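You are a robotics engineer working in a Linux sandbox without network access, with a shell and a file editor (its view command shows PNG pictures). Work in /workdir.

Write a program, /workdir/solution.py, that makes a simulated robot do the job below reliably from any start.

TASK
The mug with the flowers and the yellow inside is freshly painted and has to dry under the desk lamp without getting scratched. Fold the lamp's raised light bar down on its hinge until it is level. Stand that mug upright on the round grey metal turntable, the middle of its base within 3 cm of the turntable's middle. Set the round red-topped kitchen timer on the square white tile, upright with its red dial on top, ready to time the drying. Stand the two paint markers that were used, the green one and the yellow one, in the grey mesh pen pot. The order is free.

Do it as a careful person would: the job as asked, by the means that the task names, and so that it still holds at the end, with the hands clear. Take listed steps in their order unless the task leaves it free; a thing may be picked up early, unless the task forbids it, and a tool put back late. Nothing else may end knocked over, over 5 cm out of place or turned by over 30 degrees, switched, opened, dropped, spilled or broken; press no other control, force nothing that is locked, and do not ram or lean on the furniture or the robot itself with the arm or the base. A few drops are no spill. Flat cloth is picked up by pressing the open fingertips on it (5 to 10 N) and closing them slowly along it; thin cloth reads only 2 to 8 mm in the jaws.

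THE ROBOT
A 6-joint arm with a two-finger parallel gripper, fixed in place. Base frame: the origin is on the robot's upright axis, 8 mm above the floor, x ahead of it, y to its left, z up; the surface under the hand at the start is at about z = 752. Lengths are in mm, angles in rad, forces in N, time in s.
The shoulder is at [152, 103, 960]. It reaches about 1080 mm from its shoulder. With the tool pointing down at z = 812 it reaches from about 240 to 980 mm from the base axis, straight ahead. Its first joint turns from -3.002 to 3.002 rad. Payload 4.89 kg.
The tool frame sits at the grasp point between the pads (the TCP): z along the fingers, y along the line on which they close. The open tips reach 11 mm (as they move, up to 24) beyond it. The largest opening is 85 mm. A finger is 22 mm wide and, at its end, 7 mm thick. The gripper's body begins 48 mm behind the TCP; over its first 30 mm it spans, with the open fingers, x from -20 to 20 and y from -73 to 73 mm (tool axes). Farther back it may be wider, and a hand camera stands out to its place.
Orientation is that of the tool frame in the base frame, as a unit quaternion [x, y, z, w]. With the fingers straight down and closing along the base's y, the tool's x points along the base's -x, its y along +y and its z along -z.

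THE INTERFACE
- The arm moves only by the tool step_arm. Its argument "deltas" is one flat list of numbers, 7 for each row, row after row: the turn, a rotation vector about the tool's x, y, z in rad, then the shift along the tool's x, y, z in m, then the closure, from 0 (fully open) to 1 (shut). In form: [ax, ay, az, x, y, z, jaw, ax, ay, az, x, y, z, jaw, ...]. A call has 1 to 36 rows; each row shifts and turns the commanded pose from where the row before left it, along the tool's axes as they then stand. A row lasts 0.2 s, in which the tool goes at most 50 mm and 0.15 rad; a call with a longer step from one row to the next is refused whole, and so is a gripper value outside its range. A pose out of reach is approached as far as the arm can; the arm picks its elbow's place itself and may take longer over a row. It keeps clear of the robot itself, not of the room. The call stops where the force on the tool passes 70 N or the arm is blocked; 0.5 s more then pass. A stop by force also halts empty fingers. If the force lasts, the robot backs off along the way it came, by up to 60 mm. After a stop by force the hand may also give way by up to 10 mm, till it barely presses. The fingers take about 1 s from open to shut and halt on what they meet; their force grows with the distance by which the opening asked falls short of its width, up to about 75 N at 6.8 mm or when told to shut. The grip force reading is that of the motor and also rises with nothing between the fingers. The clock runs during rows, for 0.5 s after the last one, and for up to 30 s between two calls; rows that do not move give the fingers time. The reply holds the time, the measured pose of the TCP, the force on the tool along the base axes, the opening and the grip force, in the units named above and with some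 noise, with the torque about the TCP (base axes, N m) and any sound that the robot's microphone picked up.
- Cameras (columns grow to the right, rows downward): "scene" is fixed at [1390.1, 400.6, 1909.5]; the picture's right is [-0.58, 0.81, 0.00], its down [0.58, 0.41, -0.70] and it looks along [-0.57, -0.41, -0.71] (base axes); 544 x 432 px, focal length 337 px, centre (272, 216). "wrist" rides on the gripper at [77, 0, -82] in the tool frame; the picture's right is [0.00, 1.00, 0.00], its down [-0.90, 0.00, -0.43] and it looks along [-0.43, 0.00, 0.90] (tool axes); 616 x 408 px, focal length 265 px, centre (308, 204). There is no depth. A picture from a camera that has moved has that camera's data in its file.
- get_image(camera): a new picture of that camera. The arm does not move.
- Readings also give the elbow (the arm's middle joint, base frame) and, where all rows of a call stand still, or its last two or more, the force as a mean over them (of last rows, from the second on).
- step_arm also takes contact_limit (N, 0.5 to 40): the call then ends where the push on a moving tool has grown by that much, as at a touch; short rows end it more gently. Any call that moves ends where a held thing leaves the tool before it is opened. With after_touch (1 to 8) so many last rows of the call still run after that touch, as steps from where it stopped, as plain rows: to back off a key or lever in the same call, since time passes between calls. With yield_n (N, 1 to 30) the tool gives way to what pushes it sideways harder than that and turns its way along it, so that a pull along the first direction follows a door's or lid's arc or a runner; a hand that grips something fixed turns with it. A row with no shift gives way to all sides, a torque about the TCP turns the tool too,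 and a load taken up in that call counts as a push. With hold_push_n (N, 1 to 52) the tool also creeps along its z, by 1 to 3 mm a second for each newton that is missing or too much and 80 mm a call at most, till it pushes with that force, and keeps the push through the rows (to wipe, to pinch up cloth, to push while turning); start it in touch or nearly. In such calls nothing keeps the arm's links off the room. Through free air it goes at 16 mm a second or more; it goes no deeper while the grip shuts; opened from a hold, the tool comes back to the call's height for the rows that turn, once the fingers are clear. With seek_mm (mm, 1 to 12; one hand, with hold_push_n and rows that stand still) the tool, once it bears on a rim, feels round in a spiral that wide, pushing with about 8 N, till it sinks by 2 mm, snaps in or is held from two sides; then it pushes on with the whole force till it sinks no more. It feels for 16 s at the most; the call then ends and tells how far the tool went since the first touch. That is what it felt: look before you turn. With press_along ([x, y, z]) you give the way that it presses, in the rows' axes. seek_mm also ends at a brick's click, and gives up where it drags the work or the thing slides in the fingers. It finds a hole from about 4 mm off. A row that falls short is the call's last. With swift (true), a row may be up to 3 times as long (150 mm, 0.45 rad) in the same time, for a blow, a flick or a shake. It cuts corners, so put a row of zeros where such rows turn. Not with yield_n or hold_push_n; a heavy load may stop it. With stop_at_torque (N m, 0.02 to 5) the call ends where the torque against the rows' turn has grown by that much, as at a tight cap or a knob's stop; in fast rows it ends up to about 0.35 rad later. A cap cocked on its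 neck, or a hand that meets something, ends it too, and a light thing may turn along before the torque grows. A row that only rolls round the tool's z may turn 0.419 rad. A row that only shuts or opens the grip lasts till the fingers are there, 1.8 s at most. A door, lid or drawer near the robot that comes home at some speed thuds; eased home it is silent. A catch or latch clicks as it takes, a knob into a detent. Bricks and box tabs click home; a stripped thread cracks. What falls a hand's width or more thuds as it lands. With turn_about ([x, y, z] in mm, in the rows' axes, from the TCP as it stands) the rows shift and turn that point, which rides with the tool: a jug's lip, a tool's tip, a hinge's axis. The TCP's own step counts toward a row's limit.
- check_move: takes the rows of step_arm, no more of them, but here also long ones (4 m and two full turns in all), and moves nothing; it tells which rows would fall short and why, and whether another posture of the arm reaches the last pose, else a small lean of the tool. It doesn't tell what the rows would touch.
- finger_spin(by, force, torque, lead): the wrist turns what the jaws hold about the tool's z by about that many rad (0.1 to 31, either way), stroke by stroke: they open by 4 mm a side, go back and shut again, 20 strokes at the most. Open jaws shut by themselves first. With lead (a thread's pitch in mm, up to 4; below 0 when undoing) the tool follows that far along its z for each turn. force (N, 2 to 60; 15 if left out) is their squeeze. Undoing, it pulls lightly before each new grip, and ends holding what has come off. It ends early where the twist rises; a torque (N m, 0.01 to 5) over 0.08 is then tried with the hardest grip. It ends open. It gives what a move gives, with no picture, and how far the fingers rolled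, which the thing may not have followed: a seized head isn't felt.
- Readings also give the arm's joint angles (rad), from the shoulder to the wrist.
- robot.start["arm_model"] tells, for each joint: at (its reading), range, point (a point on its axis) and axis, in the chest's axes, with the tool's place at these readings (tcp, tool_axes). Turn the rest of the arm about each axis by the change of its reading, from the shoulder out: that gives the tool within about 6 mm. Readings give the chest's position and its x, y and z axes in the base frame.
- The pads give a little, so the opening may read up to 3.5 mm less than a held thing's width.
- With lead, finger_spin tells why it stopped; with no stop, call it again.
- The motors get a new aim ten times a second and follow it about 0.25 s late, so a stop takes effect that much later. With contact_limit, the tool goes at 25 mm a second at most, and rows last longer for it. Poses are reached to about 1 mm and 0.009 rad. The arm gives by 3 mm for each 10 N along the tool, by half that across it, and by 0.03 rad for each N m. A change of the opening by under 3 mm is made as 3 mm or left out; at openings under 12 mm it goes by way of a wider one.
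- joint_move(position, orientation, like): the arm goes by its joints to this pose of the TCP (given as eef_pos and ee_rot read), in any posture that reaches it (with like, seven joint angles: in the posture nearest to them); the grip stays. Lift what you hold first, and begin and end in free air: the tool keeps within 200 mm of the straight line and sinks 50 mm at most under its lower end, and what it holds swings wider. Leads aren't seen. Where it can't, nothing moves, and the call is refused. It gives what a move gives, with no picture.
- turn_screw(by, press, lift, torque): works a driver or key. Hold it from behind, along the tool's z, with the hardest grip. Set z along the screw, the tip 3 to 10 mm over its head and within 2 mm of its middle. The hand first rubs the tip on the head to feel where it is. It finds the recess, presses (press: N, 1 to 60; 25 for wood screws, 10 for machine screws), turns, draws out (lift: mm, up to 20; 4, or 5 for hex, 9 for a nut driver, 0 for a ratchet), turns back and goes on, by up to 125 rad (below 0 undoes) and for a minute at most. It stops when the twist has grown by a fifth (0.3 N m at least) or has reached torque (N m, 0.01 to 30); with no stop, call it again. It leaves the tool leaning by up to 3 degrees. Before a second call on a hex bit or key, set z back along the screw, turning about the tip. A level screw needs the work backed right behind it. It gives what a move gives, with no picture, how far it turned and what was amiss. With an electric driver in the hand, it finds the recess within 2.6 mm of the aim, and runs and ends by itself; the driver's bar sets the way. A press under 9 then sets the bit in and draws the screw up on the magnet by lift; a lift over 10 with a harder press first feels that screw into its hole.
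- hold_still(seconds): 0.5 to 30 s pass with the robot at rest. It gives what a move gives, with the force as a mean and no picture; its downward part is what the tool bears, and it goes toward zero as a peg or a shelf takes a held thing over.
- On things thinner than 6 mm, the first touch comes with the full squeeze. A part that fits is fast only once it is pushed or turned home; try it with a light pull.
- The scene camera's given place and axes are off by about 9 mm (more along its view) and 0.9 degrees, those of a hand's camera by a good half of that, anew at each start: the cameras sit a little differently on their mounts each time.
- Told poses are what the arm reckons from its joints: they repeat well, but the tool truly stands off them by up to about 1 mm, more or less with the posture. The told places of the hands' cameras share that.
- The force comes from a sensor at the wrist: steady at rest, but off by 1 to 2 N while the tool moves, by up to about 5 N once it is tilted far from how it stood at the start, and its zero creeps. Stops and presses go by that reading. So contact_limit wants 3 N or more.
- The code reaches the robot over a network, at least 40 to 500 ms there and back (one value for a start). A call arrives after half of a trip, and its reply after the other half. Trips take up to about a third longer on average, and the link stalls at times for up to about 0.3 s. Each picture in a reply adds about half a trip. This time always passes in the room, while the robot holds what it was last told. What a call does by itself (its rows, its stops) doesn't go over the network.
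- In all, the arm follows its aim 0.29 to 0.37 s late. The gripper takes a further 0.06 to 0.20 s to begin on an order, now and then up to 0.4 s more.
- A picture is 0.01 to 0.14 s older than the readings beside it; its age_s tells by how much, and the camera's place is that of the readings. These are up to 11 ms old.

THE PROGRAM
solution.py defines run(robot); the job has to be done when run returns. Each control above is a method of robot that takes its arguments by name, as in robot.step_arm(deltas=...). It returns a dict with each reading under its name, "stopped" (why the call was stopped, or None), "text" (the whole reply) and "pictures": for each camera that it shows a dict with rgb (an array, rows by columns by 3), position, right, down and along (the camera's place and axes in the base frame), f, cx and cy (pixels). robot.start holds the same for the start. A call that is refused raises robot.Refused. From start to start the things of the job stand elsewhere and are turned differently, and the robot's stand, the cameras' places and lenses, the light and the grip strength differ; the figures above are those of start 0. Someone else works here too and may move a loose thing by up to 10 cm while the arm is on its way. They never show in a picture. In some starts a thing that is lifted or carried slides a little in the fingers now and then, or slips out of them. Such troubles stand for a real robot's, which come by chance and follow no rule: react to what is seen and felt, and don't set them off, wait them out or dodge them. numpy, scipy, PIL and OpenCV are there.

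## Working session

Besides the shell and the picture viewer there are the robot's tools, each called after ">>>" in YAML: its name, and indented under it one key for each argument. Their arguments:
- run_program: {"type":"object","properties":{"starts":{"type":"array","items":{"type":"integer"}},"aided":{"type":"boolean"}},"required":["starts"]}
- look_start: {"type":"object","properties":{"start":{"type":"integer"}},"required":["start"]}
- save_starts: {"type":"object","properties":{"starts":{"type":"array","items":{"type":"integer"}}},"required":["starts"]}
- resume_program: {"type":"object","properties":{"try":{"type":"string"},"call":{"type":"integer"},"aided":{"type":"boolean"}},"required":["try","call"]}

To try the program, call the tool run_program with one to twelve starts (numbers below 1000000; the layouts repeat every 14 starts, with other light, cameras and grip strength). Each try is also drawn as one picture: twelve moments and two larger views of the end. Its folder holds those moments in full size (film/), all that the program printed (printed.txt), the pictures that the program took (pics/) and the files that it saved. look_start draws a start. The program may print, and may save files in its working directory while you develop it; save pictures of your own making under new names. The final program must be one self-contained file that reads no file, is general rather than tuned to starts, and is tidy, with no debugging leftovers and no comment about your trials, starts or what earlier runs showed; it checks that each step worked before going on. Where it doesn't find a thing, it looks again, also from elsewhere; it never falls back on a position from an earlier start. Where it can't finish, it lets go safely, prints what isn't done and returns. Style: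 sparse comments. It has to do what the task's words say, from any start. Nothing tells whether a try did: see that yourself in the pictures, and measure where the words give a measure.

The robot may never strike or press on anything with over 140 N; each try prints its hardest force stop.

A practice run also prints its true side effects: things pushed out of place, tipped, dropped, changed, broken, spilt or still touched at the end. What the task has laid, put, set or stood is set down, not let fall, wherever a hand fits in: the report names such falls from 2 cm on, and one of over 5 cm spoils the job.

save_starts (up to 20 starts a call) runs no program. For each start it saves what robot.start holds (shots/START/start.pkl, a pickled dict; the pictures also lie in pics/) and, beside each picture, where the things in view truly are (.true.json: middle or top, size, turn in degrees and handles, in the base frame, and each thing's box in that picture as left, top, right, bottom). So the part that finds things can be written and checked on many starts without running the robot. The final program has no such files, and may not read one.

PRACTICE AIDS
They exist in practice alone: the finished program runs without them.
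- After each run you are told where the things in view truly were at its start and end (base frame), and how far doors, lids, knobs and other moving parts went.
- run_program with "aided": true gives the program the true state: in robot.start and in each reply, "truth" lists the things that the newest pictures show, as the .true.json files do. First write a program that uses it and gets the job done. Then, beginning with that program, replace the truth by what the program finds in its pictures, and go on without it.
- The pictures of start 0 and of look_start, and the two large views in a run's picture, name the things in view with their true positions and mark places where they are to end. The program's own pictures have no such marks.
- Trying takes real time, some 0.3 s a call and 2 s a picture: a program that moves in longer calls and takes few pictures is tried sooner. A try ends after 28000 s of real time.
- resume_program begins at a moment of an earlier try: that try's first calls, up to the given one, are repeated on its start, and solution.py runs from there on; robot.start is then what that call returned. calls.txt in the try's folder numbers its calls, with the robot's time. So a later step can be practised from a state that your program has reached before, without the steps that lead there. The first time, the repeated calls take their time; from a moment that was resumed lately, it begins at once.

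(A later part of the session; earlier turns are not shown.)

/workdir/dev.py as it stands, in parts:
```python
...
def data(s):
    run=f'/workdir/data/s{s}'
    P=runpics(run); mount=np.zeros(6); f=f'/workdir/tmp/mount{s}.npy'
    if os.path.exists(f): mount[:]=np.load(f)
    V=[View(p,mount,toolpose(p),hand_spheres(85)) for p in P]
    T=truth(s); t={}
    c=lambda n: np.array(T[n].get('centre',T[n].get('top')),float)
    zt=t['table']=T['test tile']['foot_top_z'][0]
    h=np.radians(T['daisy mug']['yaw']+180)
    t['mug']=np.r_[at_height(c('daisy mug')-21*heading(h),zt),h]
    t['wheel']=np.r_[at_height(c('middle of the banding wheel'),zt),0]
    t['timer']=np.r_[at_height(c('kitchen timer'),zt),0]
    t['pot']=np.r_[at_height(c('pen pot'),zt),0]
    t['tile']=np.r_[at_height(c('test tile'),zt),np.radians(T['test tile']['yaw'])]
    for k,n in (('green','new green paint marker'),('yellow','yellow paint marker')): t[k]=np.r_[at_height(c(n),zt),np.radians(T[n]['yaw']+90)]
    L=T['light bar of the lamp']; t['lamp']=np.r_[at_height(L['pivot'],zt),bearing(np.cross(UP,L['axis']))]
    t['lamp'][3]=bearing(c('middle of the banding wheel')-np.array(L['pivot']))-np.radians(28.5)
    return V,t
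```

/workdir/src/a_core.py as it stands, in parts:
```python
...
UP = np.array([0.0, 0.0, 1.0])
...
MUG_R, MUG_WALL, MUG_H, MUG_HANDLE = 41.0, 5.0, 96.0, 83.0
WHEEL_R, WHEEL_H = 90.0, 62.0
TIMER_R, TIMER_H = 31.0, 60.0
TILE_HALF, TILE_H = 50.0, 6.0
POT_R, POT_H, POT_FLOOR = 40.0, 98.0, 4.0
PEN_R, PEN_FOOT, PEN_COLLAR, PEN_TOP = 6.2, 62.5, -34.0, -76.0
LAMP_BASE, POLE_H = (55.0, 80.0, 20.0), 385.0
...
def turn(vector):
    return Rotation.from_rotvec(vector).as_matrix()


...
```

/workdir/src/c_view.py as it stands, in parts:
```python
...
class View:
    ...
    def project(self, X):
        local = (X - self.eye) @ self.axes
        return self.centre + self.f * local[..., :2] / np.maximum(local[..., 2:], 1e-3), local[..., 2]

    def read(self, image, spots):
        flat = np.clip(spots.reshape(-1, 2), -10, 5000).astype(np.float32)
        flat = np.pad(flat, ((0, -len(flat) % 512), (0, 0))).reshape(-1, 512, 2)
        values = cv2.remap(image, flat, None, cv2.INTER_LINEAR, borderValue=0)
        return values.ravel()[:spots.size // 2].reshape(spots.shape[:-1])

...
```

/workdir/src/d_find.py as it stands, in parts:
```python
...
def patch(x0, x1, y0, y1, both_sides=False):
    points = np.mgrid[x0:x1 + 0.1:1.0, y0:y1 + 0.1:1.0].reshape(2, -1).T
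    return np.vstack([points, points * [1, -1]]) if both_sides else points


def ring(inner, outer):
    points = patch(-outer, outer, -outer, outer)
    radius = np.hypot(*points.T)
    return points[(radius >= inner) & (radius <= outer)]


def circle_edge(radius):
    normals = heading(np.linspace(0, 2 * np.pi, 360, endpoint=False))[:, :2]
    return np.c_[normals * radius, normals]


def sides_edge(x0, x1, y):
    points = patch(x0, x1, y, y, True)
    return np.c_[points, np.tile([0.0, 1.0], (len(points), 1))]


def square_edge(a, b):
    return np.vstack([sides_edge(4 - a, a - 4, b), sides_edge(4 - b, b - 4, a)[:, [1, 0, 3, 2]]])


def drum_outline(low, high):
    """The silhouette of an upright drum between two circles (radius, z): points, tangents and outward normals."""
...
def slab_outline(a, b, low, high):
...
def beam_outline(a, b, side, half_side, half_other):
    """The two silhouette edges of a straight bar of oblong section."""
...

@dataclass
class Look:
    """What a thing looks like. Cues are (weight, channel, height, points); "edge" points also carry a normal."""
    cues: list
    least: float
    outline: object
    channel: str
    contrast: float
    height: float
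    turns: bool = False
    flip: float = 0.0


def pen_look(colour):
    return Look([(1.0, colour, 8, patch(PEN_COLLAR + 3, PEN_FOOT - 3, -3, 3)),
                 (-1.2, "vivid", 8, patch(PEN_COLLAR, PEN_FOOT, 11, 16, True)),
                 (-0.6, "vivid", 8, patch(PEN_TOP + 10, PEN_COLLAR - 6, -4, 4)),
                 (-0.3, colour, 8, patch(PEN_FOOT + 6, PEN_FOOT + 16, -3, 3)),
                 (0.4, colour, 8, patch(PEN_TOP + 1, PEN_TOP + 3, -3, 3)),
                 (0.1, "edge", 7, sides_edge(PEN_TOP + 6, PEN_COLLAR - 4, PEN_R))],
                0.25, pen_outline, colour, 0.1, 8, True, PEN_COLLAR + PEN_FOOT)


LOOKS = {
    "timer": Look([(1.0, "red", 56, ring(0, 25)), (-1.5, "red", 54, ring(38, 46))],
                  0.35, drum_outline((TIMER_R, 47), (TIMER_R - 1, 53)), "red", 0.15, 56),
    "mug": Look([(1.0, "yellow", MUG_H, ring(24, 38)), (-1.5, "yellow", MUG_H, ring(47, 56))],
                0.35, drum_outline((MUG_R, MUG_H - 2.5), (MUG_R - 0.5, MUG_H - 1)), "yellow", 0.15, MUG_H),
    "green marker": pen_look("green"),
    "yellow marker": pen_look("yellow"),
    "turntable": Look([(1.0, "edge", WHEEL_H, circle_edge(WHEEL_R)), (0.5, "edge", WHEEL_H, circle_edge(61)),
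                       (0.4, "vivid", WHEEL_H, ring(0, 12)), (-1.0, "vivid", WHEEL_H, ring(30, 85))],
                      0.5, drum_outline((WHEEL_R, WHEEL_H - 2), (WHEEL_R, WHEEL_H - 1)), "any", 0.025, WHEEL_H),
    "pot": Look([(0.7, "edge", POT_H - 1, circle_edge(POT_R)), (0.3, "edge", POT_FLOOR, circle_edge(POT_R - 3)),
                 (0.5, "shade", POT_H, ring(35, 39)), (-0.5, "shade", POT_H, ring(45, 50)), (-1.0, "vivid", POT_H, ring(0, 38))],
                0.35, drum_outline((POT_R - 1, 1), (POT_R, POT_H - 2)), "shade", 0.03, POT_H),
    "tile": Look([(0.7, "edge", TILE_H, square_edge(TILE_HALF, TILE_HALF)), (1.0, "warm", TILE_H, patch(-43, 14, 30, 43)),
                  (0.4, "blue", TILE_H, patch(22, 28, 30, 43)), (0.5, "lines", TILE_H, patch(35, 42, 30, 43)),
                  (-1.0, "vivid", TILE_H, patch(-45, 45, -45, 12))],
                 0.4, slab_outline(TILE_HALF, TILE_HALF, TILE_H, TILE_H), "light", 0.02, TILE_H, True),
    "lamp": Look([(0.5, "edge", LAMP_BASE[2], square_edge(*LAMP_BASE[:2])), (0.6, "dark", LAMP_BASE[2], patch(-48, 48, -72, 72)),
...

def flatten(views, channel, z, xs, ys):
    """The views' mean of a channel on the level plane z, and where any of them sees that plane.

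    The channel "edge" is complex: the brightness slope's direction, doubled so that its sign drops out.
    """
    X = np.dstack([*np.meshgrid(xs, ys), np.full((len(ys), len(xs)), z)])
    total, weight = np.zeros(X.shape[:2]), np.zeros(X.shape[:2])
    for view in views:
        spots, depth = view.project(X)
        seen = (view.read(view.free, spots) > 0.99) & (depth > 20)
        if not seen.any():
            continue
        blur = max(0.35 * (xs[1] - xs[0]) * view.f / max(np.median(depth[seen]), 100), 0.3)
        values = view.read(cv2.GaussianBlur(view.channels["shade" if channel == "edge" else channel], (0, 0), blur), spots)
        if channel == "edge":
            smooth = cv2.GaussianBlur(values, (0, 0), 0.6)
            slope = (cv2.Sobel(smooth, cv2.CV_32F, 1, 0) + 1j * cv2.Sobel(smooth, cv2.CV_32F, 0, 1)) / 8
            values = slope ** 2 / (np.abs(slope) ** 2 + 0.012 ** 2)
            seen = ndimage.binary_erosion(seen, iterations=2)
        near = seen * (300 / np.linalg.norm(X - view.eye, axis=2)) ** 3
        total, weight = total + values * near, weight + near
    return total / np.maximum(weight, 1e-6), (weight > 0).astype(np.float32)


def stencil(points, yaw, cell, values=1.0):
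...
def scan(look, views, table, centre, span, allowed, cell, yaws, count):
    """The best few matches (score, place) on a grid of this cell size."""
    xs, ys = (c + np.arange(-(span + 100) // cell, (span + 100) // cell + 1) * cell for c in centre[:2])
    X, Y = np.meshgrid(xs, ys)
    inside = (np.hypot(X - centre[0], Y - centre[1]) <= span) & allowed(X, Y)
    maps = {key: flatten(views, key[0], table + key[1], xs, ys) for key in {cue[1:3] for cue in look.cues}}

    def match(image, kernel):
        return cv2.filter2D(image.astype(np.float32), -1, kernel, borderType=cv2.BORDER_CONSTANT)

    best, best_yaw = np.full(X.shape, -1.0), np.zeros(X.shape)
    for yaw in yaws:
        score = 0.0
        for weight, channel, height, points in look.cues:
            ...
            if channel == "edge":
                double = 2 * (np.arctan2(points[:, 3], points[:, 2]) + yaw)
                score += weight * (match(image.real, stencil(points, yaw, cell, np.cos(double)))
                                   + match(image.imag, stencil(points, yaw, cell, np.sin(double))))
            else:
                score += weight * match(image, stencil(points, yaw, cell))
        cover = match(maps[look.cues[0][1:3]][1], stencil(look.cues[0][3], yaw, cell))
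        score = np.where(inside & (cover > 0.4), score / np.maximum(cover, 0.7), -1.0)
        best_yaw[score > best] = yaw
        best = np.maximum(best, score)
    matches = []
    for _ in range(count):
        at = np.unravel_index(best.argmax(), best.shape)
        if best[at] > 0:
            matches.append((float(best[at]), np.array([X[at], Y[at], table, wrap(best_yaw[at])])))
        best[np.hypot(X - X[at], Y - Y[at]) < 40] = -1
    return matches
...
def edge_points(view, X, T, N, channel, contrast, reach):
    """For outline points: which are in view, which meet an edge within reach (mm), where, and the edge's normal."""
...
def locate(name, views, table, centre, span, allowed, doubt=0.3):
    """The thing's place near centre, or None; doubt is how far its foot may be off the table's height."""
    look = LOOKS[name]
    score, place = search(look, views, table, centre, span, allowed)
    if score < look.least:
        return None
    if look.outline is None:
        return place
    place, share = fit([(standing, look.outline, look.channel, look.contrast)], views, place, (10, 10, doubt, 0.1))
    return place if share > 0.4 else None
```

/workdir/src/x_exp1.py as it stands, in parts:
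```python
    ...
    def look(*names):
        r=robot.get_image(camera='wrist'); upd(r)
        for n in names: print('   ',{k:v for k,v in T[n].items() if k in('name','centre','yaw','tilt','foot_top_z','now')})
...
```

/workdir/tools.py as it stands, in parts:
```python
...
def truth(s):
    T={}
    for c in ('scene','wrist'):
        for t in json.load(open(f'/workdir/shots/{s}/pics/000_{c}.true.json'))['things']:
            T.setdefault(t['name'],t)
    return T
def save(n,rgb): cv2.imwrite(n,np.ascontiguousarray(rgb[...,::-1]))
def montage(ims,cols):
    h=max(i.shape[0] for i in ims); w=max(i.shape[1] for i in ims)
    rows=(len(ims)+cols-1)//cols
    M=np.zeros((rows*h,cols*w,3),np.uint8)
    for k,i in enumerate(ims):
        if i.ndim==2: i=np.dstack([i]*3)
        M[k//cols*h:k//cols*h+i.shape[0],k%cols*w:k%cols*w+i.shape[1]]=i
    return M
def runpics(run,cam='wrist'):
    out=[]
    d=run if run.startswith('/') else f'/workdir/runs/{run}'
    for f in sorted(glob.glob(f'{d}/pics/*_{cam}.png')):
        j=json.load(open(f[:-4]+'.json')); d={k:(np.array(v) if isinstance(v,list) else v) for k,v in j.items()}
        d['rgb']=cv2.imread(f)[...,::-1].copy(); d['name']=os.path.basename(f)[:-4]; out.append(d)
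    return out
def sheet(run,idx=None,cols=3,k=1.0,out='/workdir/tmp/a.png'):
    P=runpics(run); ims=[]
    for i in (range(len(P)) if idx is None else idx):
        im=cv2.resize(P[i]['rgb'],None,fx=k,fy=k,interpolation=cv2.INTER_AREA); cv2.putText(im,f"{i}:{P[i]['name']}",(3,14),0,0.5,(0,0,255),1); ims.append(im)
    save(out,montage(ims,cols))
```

```bash
cd /workdir; python3 - <<'E'
s=open('src/d_find.py').read()
a=s.index('@dataclass\nclass Look'); b=s.index('def flatten')
s=s[:a]+'''@dataclass
class Cue:
    """A channel's mean over some points at some height; it counts in full from about this level on."""
    weight: float
    channel: str
    level: float
    height: float
    points: np.ndarray


@dataclass
class Look:
    """What a thing looks like: cues for the search, and an outline for the fit with its channel and contrast."""
    cues: list
    outline: object = None
    channel: str = ""
    contrast: float = 0.0
    turns: bool = False
    flip: float = 0.0


def pen_look(colour, level):
    return Look([Cue(0.8, colour, level, 8, patch(PEN_COLLAR + 3, PEN_FOOT - 3, -3, 3)),
                 Cue(0.15, colour, level / 2, 8, patch(PEN_TOP + 1, PEN_TOP + 3, -3, 3)),
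                 Cue(0.2, "edge", 0.5, 7, sides_edge(PEN_TOP + 6, PEN_COLLAR - 4, PEN_R)),
                 Cue(0.15, colour, level, 8, patch(PEN_FOOT - 14, PEN_FOOT - 3, -3, 3)),
                 Cue(-1.0, "vivid", 0.3, 8, patch(PEN_COLLAR, PEN_FOOT, 11, 16, True)),
                 Cue(-0.5, "vivid", 0.4, 8, patch(PEN_TOP + 10, PEN_COLLAR - 6, -4, 4)),
                 Cue(-0.3, colour, level, 8, patch(PEN_FOOT + 6, PEN_FOOT + 16, -3, 3))],
                pen_outline, colour, 0.1, True, PEN_COLLAR + PEN_FOOT)


LOOKS = {
    "timer": Look([Cue(1.2, "red", 0.5, 57, ring(0, 25)), Cue(-1.0, "red", 0.3, 55, ring(38, 46))],
                  drum_outline((TIMER_R, 49.5), (TIMER_R - 1, 55.5)), "red", 0.15),
    "mug": Look([Cue(1.25, "yellow", 0.6, MUG_H, ring(24, 38)), Cue(-1.0, "yellow", 0.4, MUG_H, ring(47, 56))],
                drum_outline((MUG_R, MUG_H - 2), (MUG_R - 0.5, MUG_H - 0.5)), "yellow", 0.15),
    "green marker": pen_look("green", 0.17),
    "yellow marker": pen_look("yellow", 0.45),
    "turntable": Look([Cue(1.1, "edge", 0.7, WHEEL_H, circle_edge(WHEEL_R)), Cue(0.2, "vivid", 0.3, WHEEL_H, ring(0, 12)),
                       Cue(-1.0, "vivid", 0.4, WHEEL_H, ring(30, 85))],
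                      drum_outline((WHEEL_R, WHEEL_H - 2), (WHEEL_R, WHEEL_H - 1)), "any", 0.025),
    "pot": Look([Cue(1.1, "edge", 1.0, POT_H - 1, circle_edge(POT_R)), Cue(0.35, "edge", 0.5, POT_FLOOR, circle_edge(POT_R - 3)),
                 Cue(0.7, "shade", 1.0, POT_H, ring(35, 39)), Cue(-0.7, "shade", 1.0, POT_H, ring(45, 50)),
                 Cue(-1.0, "vivid", 0.8, POT_H, ring(0, 38))],
                drum_outline((POT_R - 1, 1), (POT_R, POT_H - 2)), "shade", 0.03),
    "tile": Look([Cue(0.8, "edge", 0.8, TILE_H, square_edge(TILE_HALF, TILE_HALF)),
                  Cue(0.25, "warm", 0.07, TILE_H, patch(-43, 14, 30, 43)), Cue(0.2, "blue", 0.1, TILE_H, patch(22, 28, 30, 43)),
                  Cue(0.1, "lines", 0.15, TILE_H, patch(35, 42, 30, 43)), Cue(-1.0, "vivid", 0.25, TILE_H, patch(-45, 45, -45, 12))],
                 slab_outline(TILE_HALF, TILE_HALF, TILE_H, TILE_H), "light", 0.02, True),
    "lamp": Look([Cue(0.6, "edge", 0.7, LAMP_BASE[2], square_edge(*LAMP_BASE[:2])), Cue(0.8, "dark", 1.0, LAMP_BASE[2], patch(-48, 48, -72, 72)),
                  Cue(-0.4, "dark", 1.0, LAMP_BASE[2], patch(-4, 4, 40, 60)), Cue(-0.6, "dark", 1.0, 0, patch(70, 90, -80, 80)),
                  Cue(-0.5, "vivid", 1.0, LAMP_BASE[2], patch(-48, 48, -72, 72))],
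                 slab_outline(*LAMP_BASE[:2], 0, LAMP_BASE[2] - 1), "shade", 0.08, True, 0.1),
    "sponge": Look([Cue(1.0, "green", 0.3, 32, ring(0, 24))]),
}
GOOD_MATCH = 0.65


'''+s[b:]
a=s.index('    maps = {key:'); b=s.index('        best_yaw[score > best] = yaw')
s=s[:a]+'''    maps = {(channel, height): flatten(views, channel, table + height, xs, ys)
            for channel, height in {(cue.channel, cue.height) for cue in look.cues}}

    def match(image, cue, yaw, values=1.0):
        kernel = stencil(cue.points, yaw, cell, values)
        return cv2.filter2D(image.astype(np.float32), -1, kernel, borderType=cv2.BORDER_CONSTANT)

    best, best_yaw = np.full(X.shape, -1.0), np.zeros(X.shape)
    for yaw in yaws:
        main = look.cues[0]
        score, cover = 0.0, match(maps[main.channel, main.height][1], main, yaw)
        for cue in look.cues:
            image = maps[cue.channel, cue.height][0]
            if cue.channel == "edge":
                double = 2 * (np.arctan2(cue.points[:, 3], cue.points[:, 2]) + yaw)
                mean = match(image.real, cue, yaw, np.cos(double)) + match(image.imag, cue, yaw, np.sin(double))
            else:
                mean = match(image, cue, yaw)
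            score += cue.weight * np.tanh(mean / np.maximum(cover, 0.7) / cue.level)
        score = np.where(inside & (cover > 0.4), score, -1.0)
'''+s[b:]
s=s.replace("score < look.least","score < GOOD_MATCH")
open('src/d_find.py','w').write(s)
E
(OMP_NUM_THREADS=1 timeout 560 python3 t3.py "tile,timer,mug,turntable,pot" > tmp/o1.txt 2>&1 &  OMP_NUM_THREADS=1 timeout 560 python3 t3.py "green marker,yellow marker" > tmp/o2.txt 2>&1; wait); cat tmp/o1.txt tmp/o2.txt
```

```text
      score 2nd share ex ey ez eyaw | score 2nd share ex ey eyaw | time
tile
 min [ 0.89  0.48  0.78 -2.11 -0.76 -2.36 -0.58  0.95  0.51  1.   -1.47 -1.55 -0.61  2.16]
 med [ 1.05  0.53  0.98 -0.04  0.03 -0.65  0.16  1.06  0.61  1.   -0.14  0.09  0.13  2.22]
 max [1.11 0.62 1.   1.18 1.24 0.54 0.4  1.12 0.69 1.   1.11 1.12 0.56 2.34]
timer
 min [ 0.9   0.21  1.   -1.19 -2.03 -1.65 -0.    0.84  0.01  1.   -1.33 -1.07  0.    0.19]
 med [ 0.98  0.23  1.   -0.18  0.23  0.08  0.    1.    0.15  1.   -0.29  0.21  0.    0.2 ]
 max [ 1.02  0.28  1.    1.09  1.26  2.91 -0.    1.05  0.34  1.    0.59  1.72  0.    0.22]
mug
 min [ 0.93  0.18  0.9  -2.04 -2.2  -1.73 -0.    0.96  0.03  0.92 -1.32 -2.3  -0.    0.11]
 med [ 1.    0.28  0.96 -0.78 -0.34 -0.26  0.    1.    0.07  0.98 -0.27 -0.15  0.    0.12]
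 max [ 1.04  0.39  0.99  2.22  0.72  3.77 -0.    1.04  0.41  1.    0.63  0.56 -0.    0.14]
turntable
 min [ 0.98  0.36  0.75 -1.38 -2.42 -2.13  0.    0.88  0.36  0.92 -0.71 -1.06 -0.    0.21]
 med [ 1.    0.41  0.86  0.26 -0.47 -0.79  0.    0.93  0.38  0.98  0.23  0.13  0.    0.25]
 max [ 1.02  0.55  0.93  1.57  1.    1.09  0.    1.    0.52  1.    0.89  1.13 -0.    0.26]
pot
 min [ 0.95  0.36  0.84 -1.89 -1.18 -3.02  0.    1.09  0.3   0.69 -1.69 -1.27  0.    0.4 ]
 med [ 1.02  0.47  0.91  0.03  0.21 -1.21  0.    1.15  0.46  0.92 -0.05 -0.33  0.    0.44]
 max [1.08 0.59 0.98 1.87 0.72 7.13 0.   1.21 0.64 1.   2.38 0.97 0.   0.49]
      score 2nd share ex ey ez eyaw | score 2nd share ex ey eyaw | time
green marker
 min [ 0.92  0.43  0.83 -0.53 -1.6  -0.98 -0.42  1.06  0.55  1.   -0.7  -0.99 -0.43  2.59]
 med [ 1.05  0.5   1.    0.33 -0.25  0.09  0.21  1.13  0.61  1.    0.27  0.01  0.21  2.67]
 max [1.1  0.62 1.   1.24 0.54 2.1  0.53 1.16 0.63 1.   1.16 0.86 0.72 2.81]
yellow marker
 min [ 0.89  0.29  1.   -0.68 -0.87 -1.96 -0.53  1.03  0.33  1.   -0.24 -0.54 -0.57  2.58]
 med [ 0.99  0.41  1.    0.35 -0.11 -0.47  0.15  1.09  0.51  1.    0.45 -0.01  0.23  2.65]
 max [1.05 0.59 1.   1.65 0.48 0.7  0.47 1.13 0.63 1.   1.55 0.7  0.57 2.77]
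```

```bash
cd /workdir; sed -i 's/^GOOD_MATCH = 0.65/GOOD_MATCH = 0.74/' src/d_find.py; python3 - <<'E'
from tools import *
sheet('/workdir/data/s3',[1,2,3,15,16,17],cols=2)
E
```

```text
(no output)
```

View /workdir/tmp/a.png

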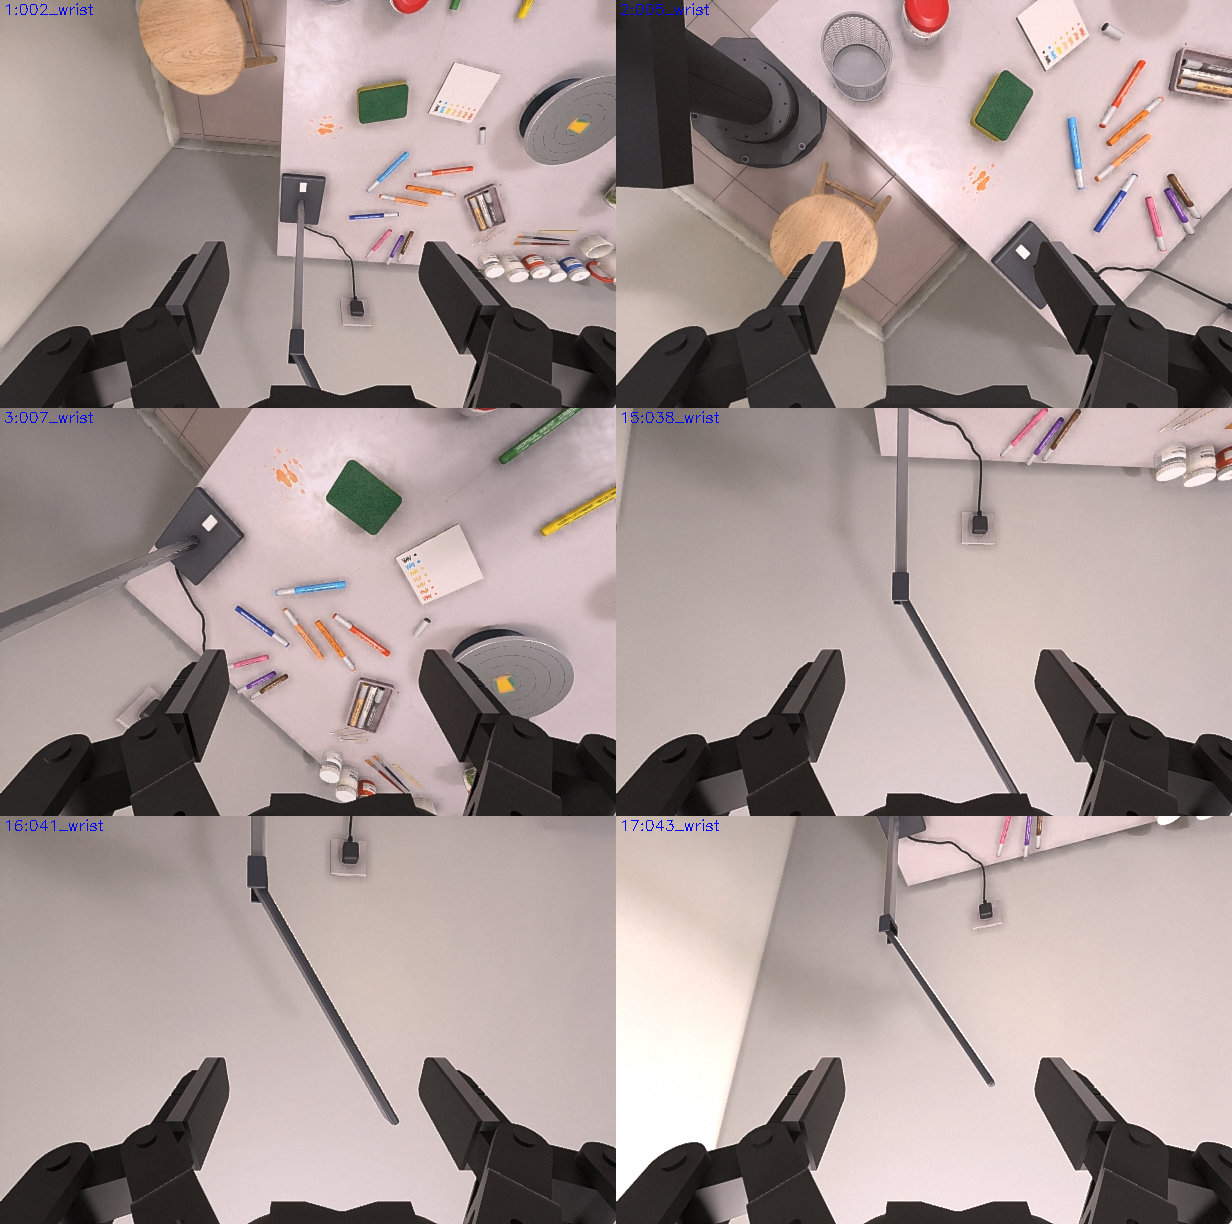

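```bash
cd /workdir; cat > t6.py <<'E'
from dev import *
D=[]
for s in range(1,15):
    V,t=data(s); T=truth(s); L=T['light bar of the lamp']
    D.append(([V[i] for i in (0,1,2,3,4,5,15,16,17)],t['lamp'].copy(),L['pivot'][2]-t['table']))
print([d[2] for d in D])
def parts(g):
    a,b,lo,hi,dx,dy,ps,po,bw,bt,off=g
    def base(p): return p[:3]+turn(UP*p[3])@[dx,dy,0],turn(UP*p[3])
    def bar(p): return p[:3]+UP*POLE_H,turn(UP*p[3])@turn([0,-np.radians(60),0])
    return [(base,slab_outline(a,b,lo,hi),'shade',0.08),(standing,beam_outline([0,0,70],[0,0,340],[1,0,0],ps,po),'shade',0.03),
            (bar,beam_outline([40,0,off],[300,0,off],[0,1,0],bw,bt),'shade',0.06)]
g=np.array([55,80,1,14,0,0,7,12,19,5.5,0.]); yaw=np.zeros(14)
for reach in (8,5,3,2.5):
    F=[]
    for k,(V,p,_) in enumerate(D):
        p=p+[0,0,0,yaw[k]]
        for v in V:
            for j,(fr,ol,ch,c) in enumerate(parts(g)):
                o,A=fr(p); X,T,N=ol((v.eye-o)@A); seen,met,sp,nm=edge_points(v,o+X@A.T,T@A.T,N@A.T,ch,c,reach)
                if met.any(): F.append((k,v,j,met,sp[met],nm[met]))
    def res(x,split=False):
        P=parts(x[:11]); out=[]
        for k,v,j,met,sp,nm in F:
            p=D[k][1]+[0,0,0,x[11+k]]; o,A=P[j][0](p); X=P[j][1]((v.eye-o)@A)[0][met]
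            out.append(((v.project(o+X@A.T)[0]-sp)*nm).sum(1))
        if split: return [np.concatenate([o for o,f in zip(out,F) if f[2]==j]) for j in range(3)]
        return np.concatenate(out)
    x=least_squares(res,np.r_[g,yaw],loss='soft_l1',f_scale=0.5,x_scale=np.r_[np.ones(11),np.full(14,.01)],max_nfev=8).x; g,yaw=x[:11],x[11:]
    print(np.round(g,1),np.round(np.degrees(yaw),1),[np.round(np.median(np.abs(r)),2) for r in res(x,True)])
E
OMP_NUM_THREADS=1 timeout 560 python3 t6.py
```

```text
[385.0, 385.0, 385.0, 385.0, 385.0, 385.0, 385.0, 385.0, 385.0, 384.0, 385.0, 385.0, 385.0, 385.0]
[54.  79.2  3.4 14.6 -0.5 -0.   7.3 11.8 14.3  4.7  0.7] [-0.2  0.1 -0.1 -0.1 -0.2 -0.5 -0.3 -0.5 -0.5 -0.5 -0.1 -0.4 -1.1 -0.2] [np.float64(0.31), np.float64(0.43), np.float64(0.36)]
[54.  79.2  3.6 14.6 -0.5  0.1  7.4 11.9 14.5  4.7  0.7] [-0.2  0.2 -0.1 -0.1 -0.2 -0.5 -0.3 -0.5 -0.5 -0.5 -0.1 -0.5 -1.  -0.2] [np.float64(0.32), np.float64(0.38), np.float64(0.36)]
[54.  79.2  3.6 14.5 -0.5  0.2  7.4 11.9 14.5  4.7  0.7] [-0.2  0.2 -0.1 -0.1 -0.2 -0.6 -0.3 -0.5 -0.5 -0.5 -0.1 -0.4 -1.  -0.2] [np.float64(0.31), np.float64(0.38), np.float64(0.36)]
[54.  79.2  3.6 14.5 -0.5  0.2  7.4 11.9 14.5  4.7  0.7] [-0.2  0.2 -0.1 -0.1 -0.2 -0.6 -0.3 -0.5 -0.5 -0.5 -0.1 -0.4 -1.  -0.2] [np.float64(0.31), np.float64(0.38), np.float64(0.36)]
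```

```bash
cd /workdir; python3 - <<'E'
from tools import *
ims=[]
for s,i in ((7,7),(7,6),(5,7),(5,8)):
    ims.append(runpics(f'/workdir/data/s{s}')[i]['rgb'])
save('tmp/a.png',montage(ims,2))
E
```

```text
(no output)
```

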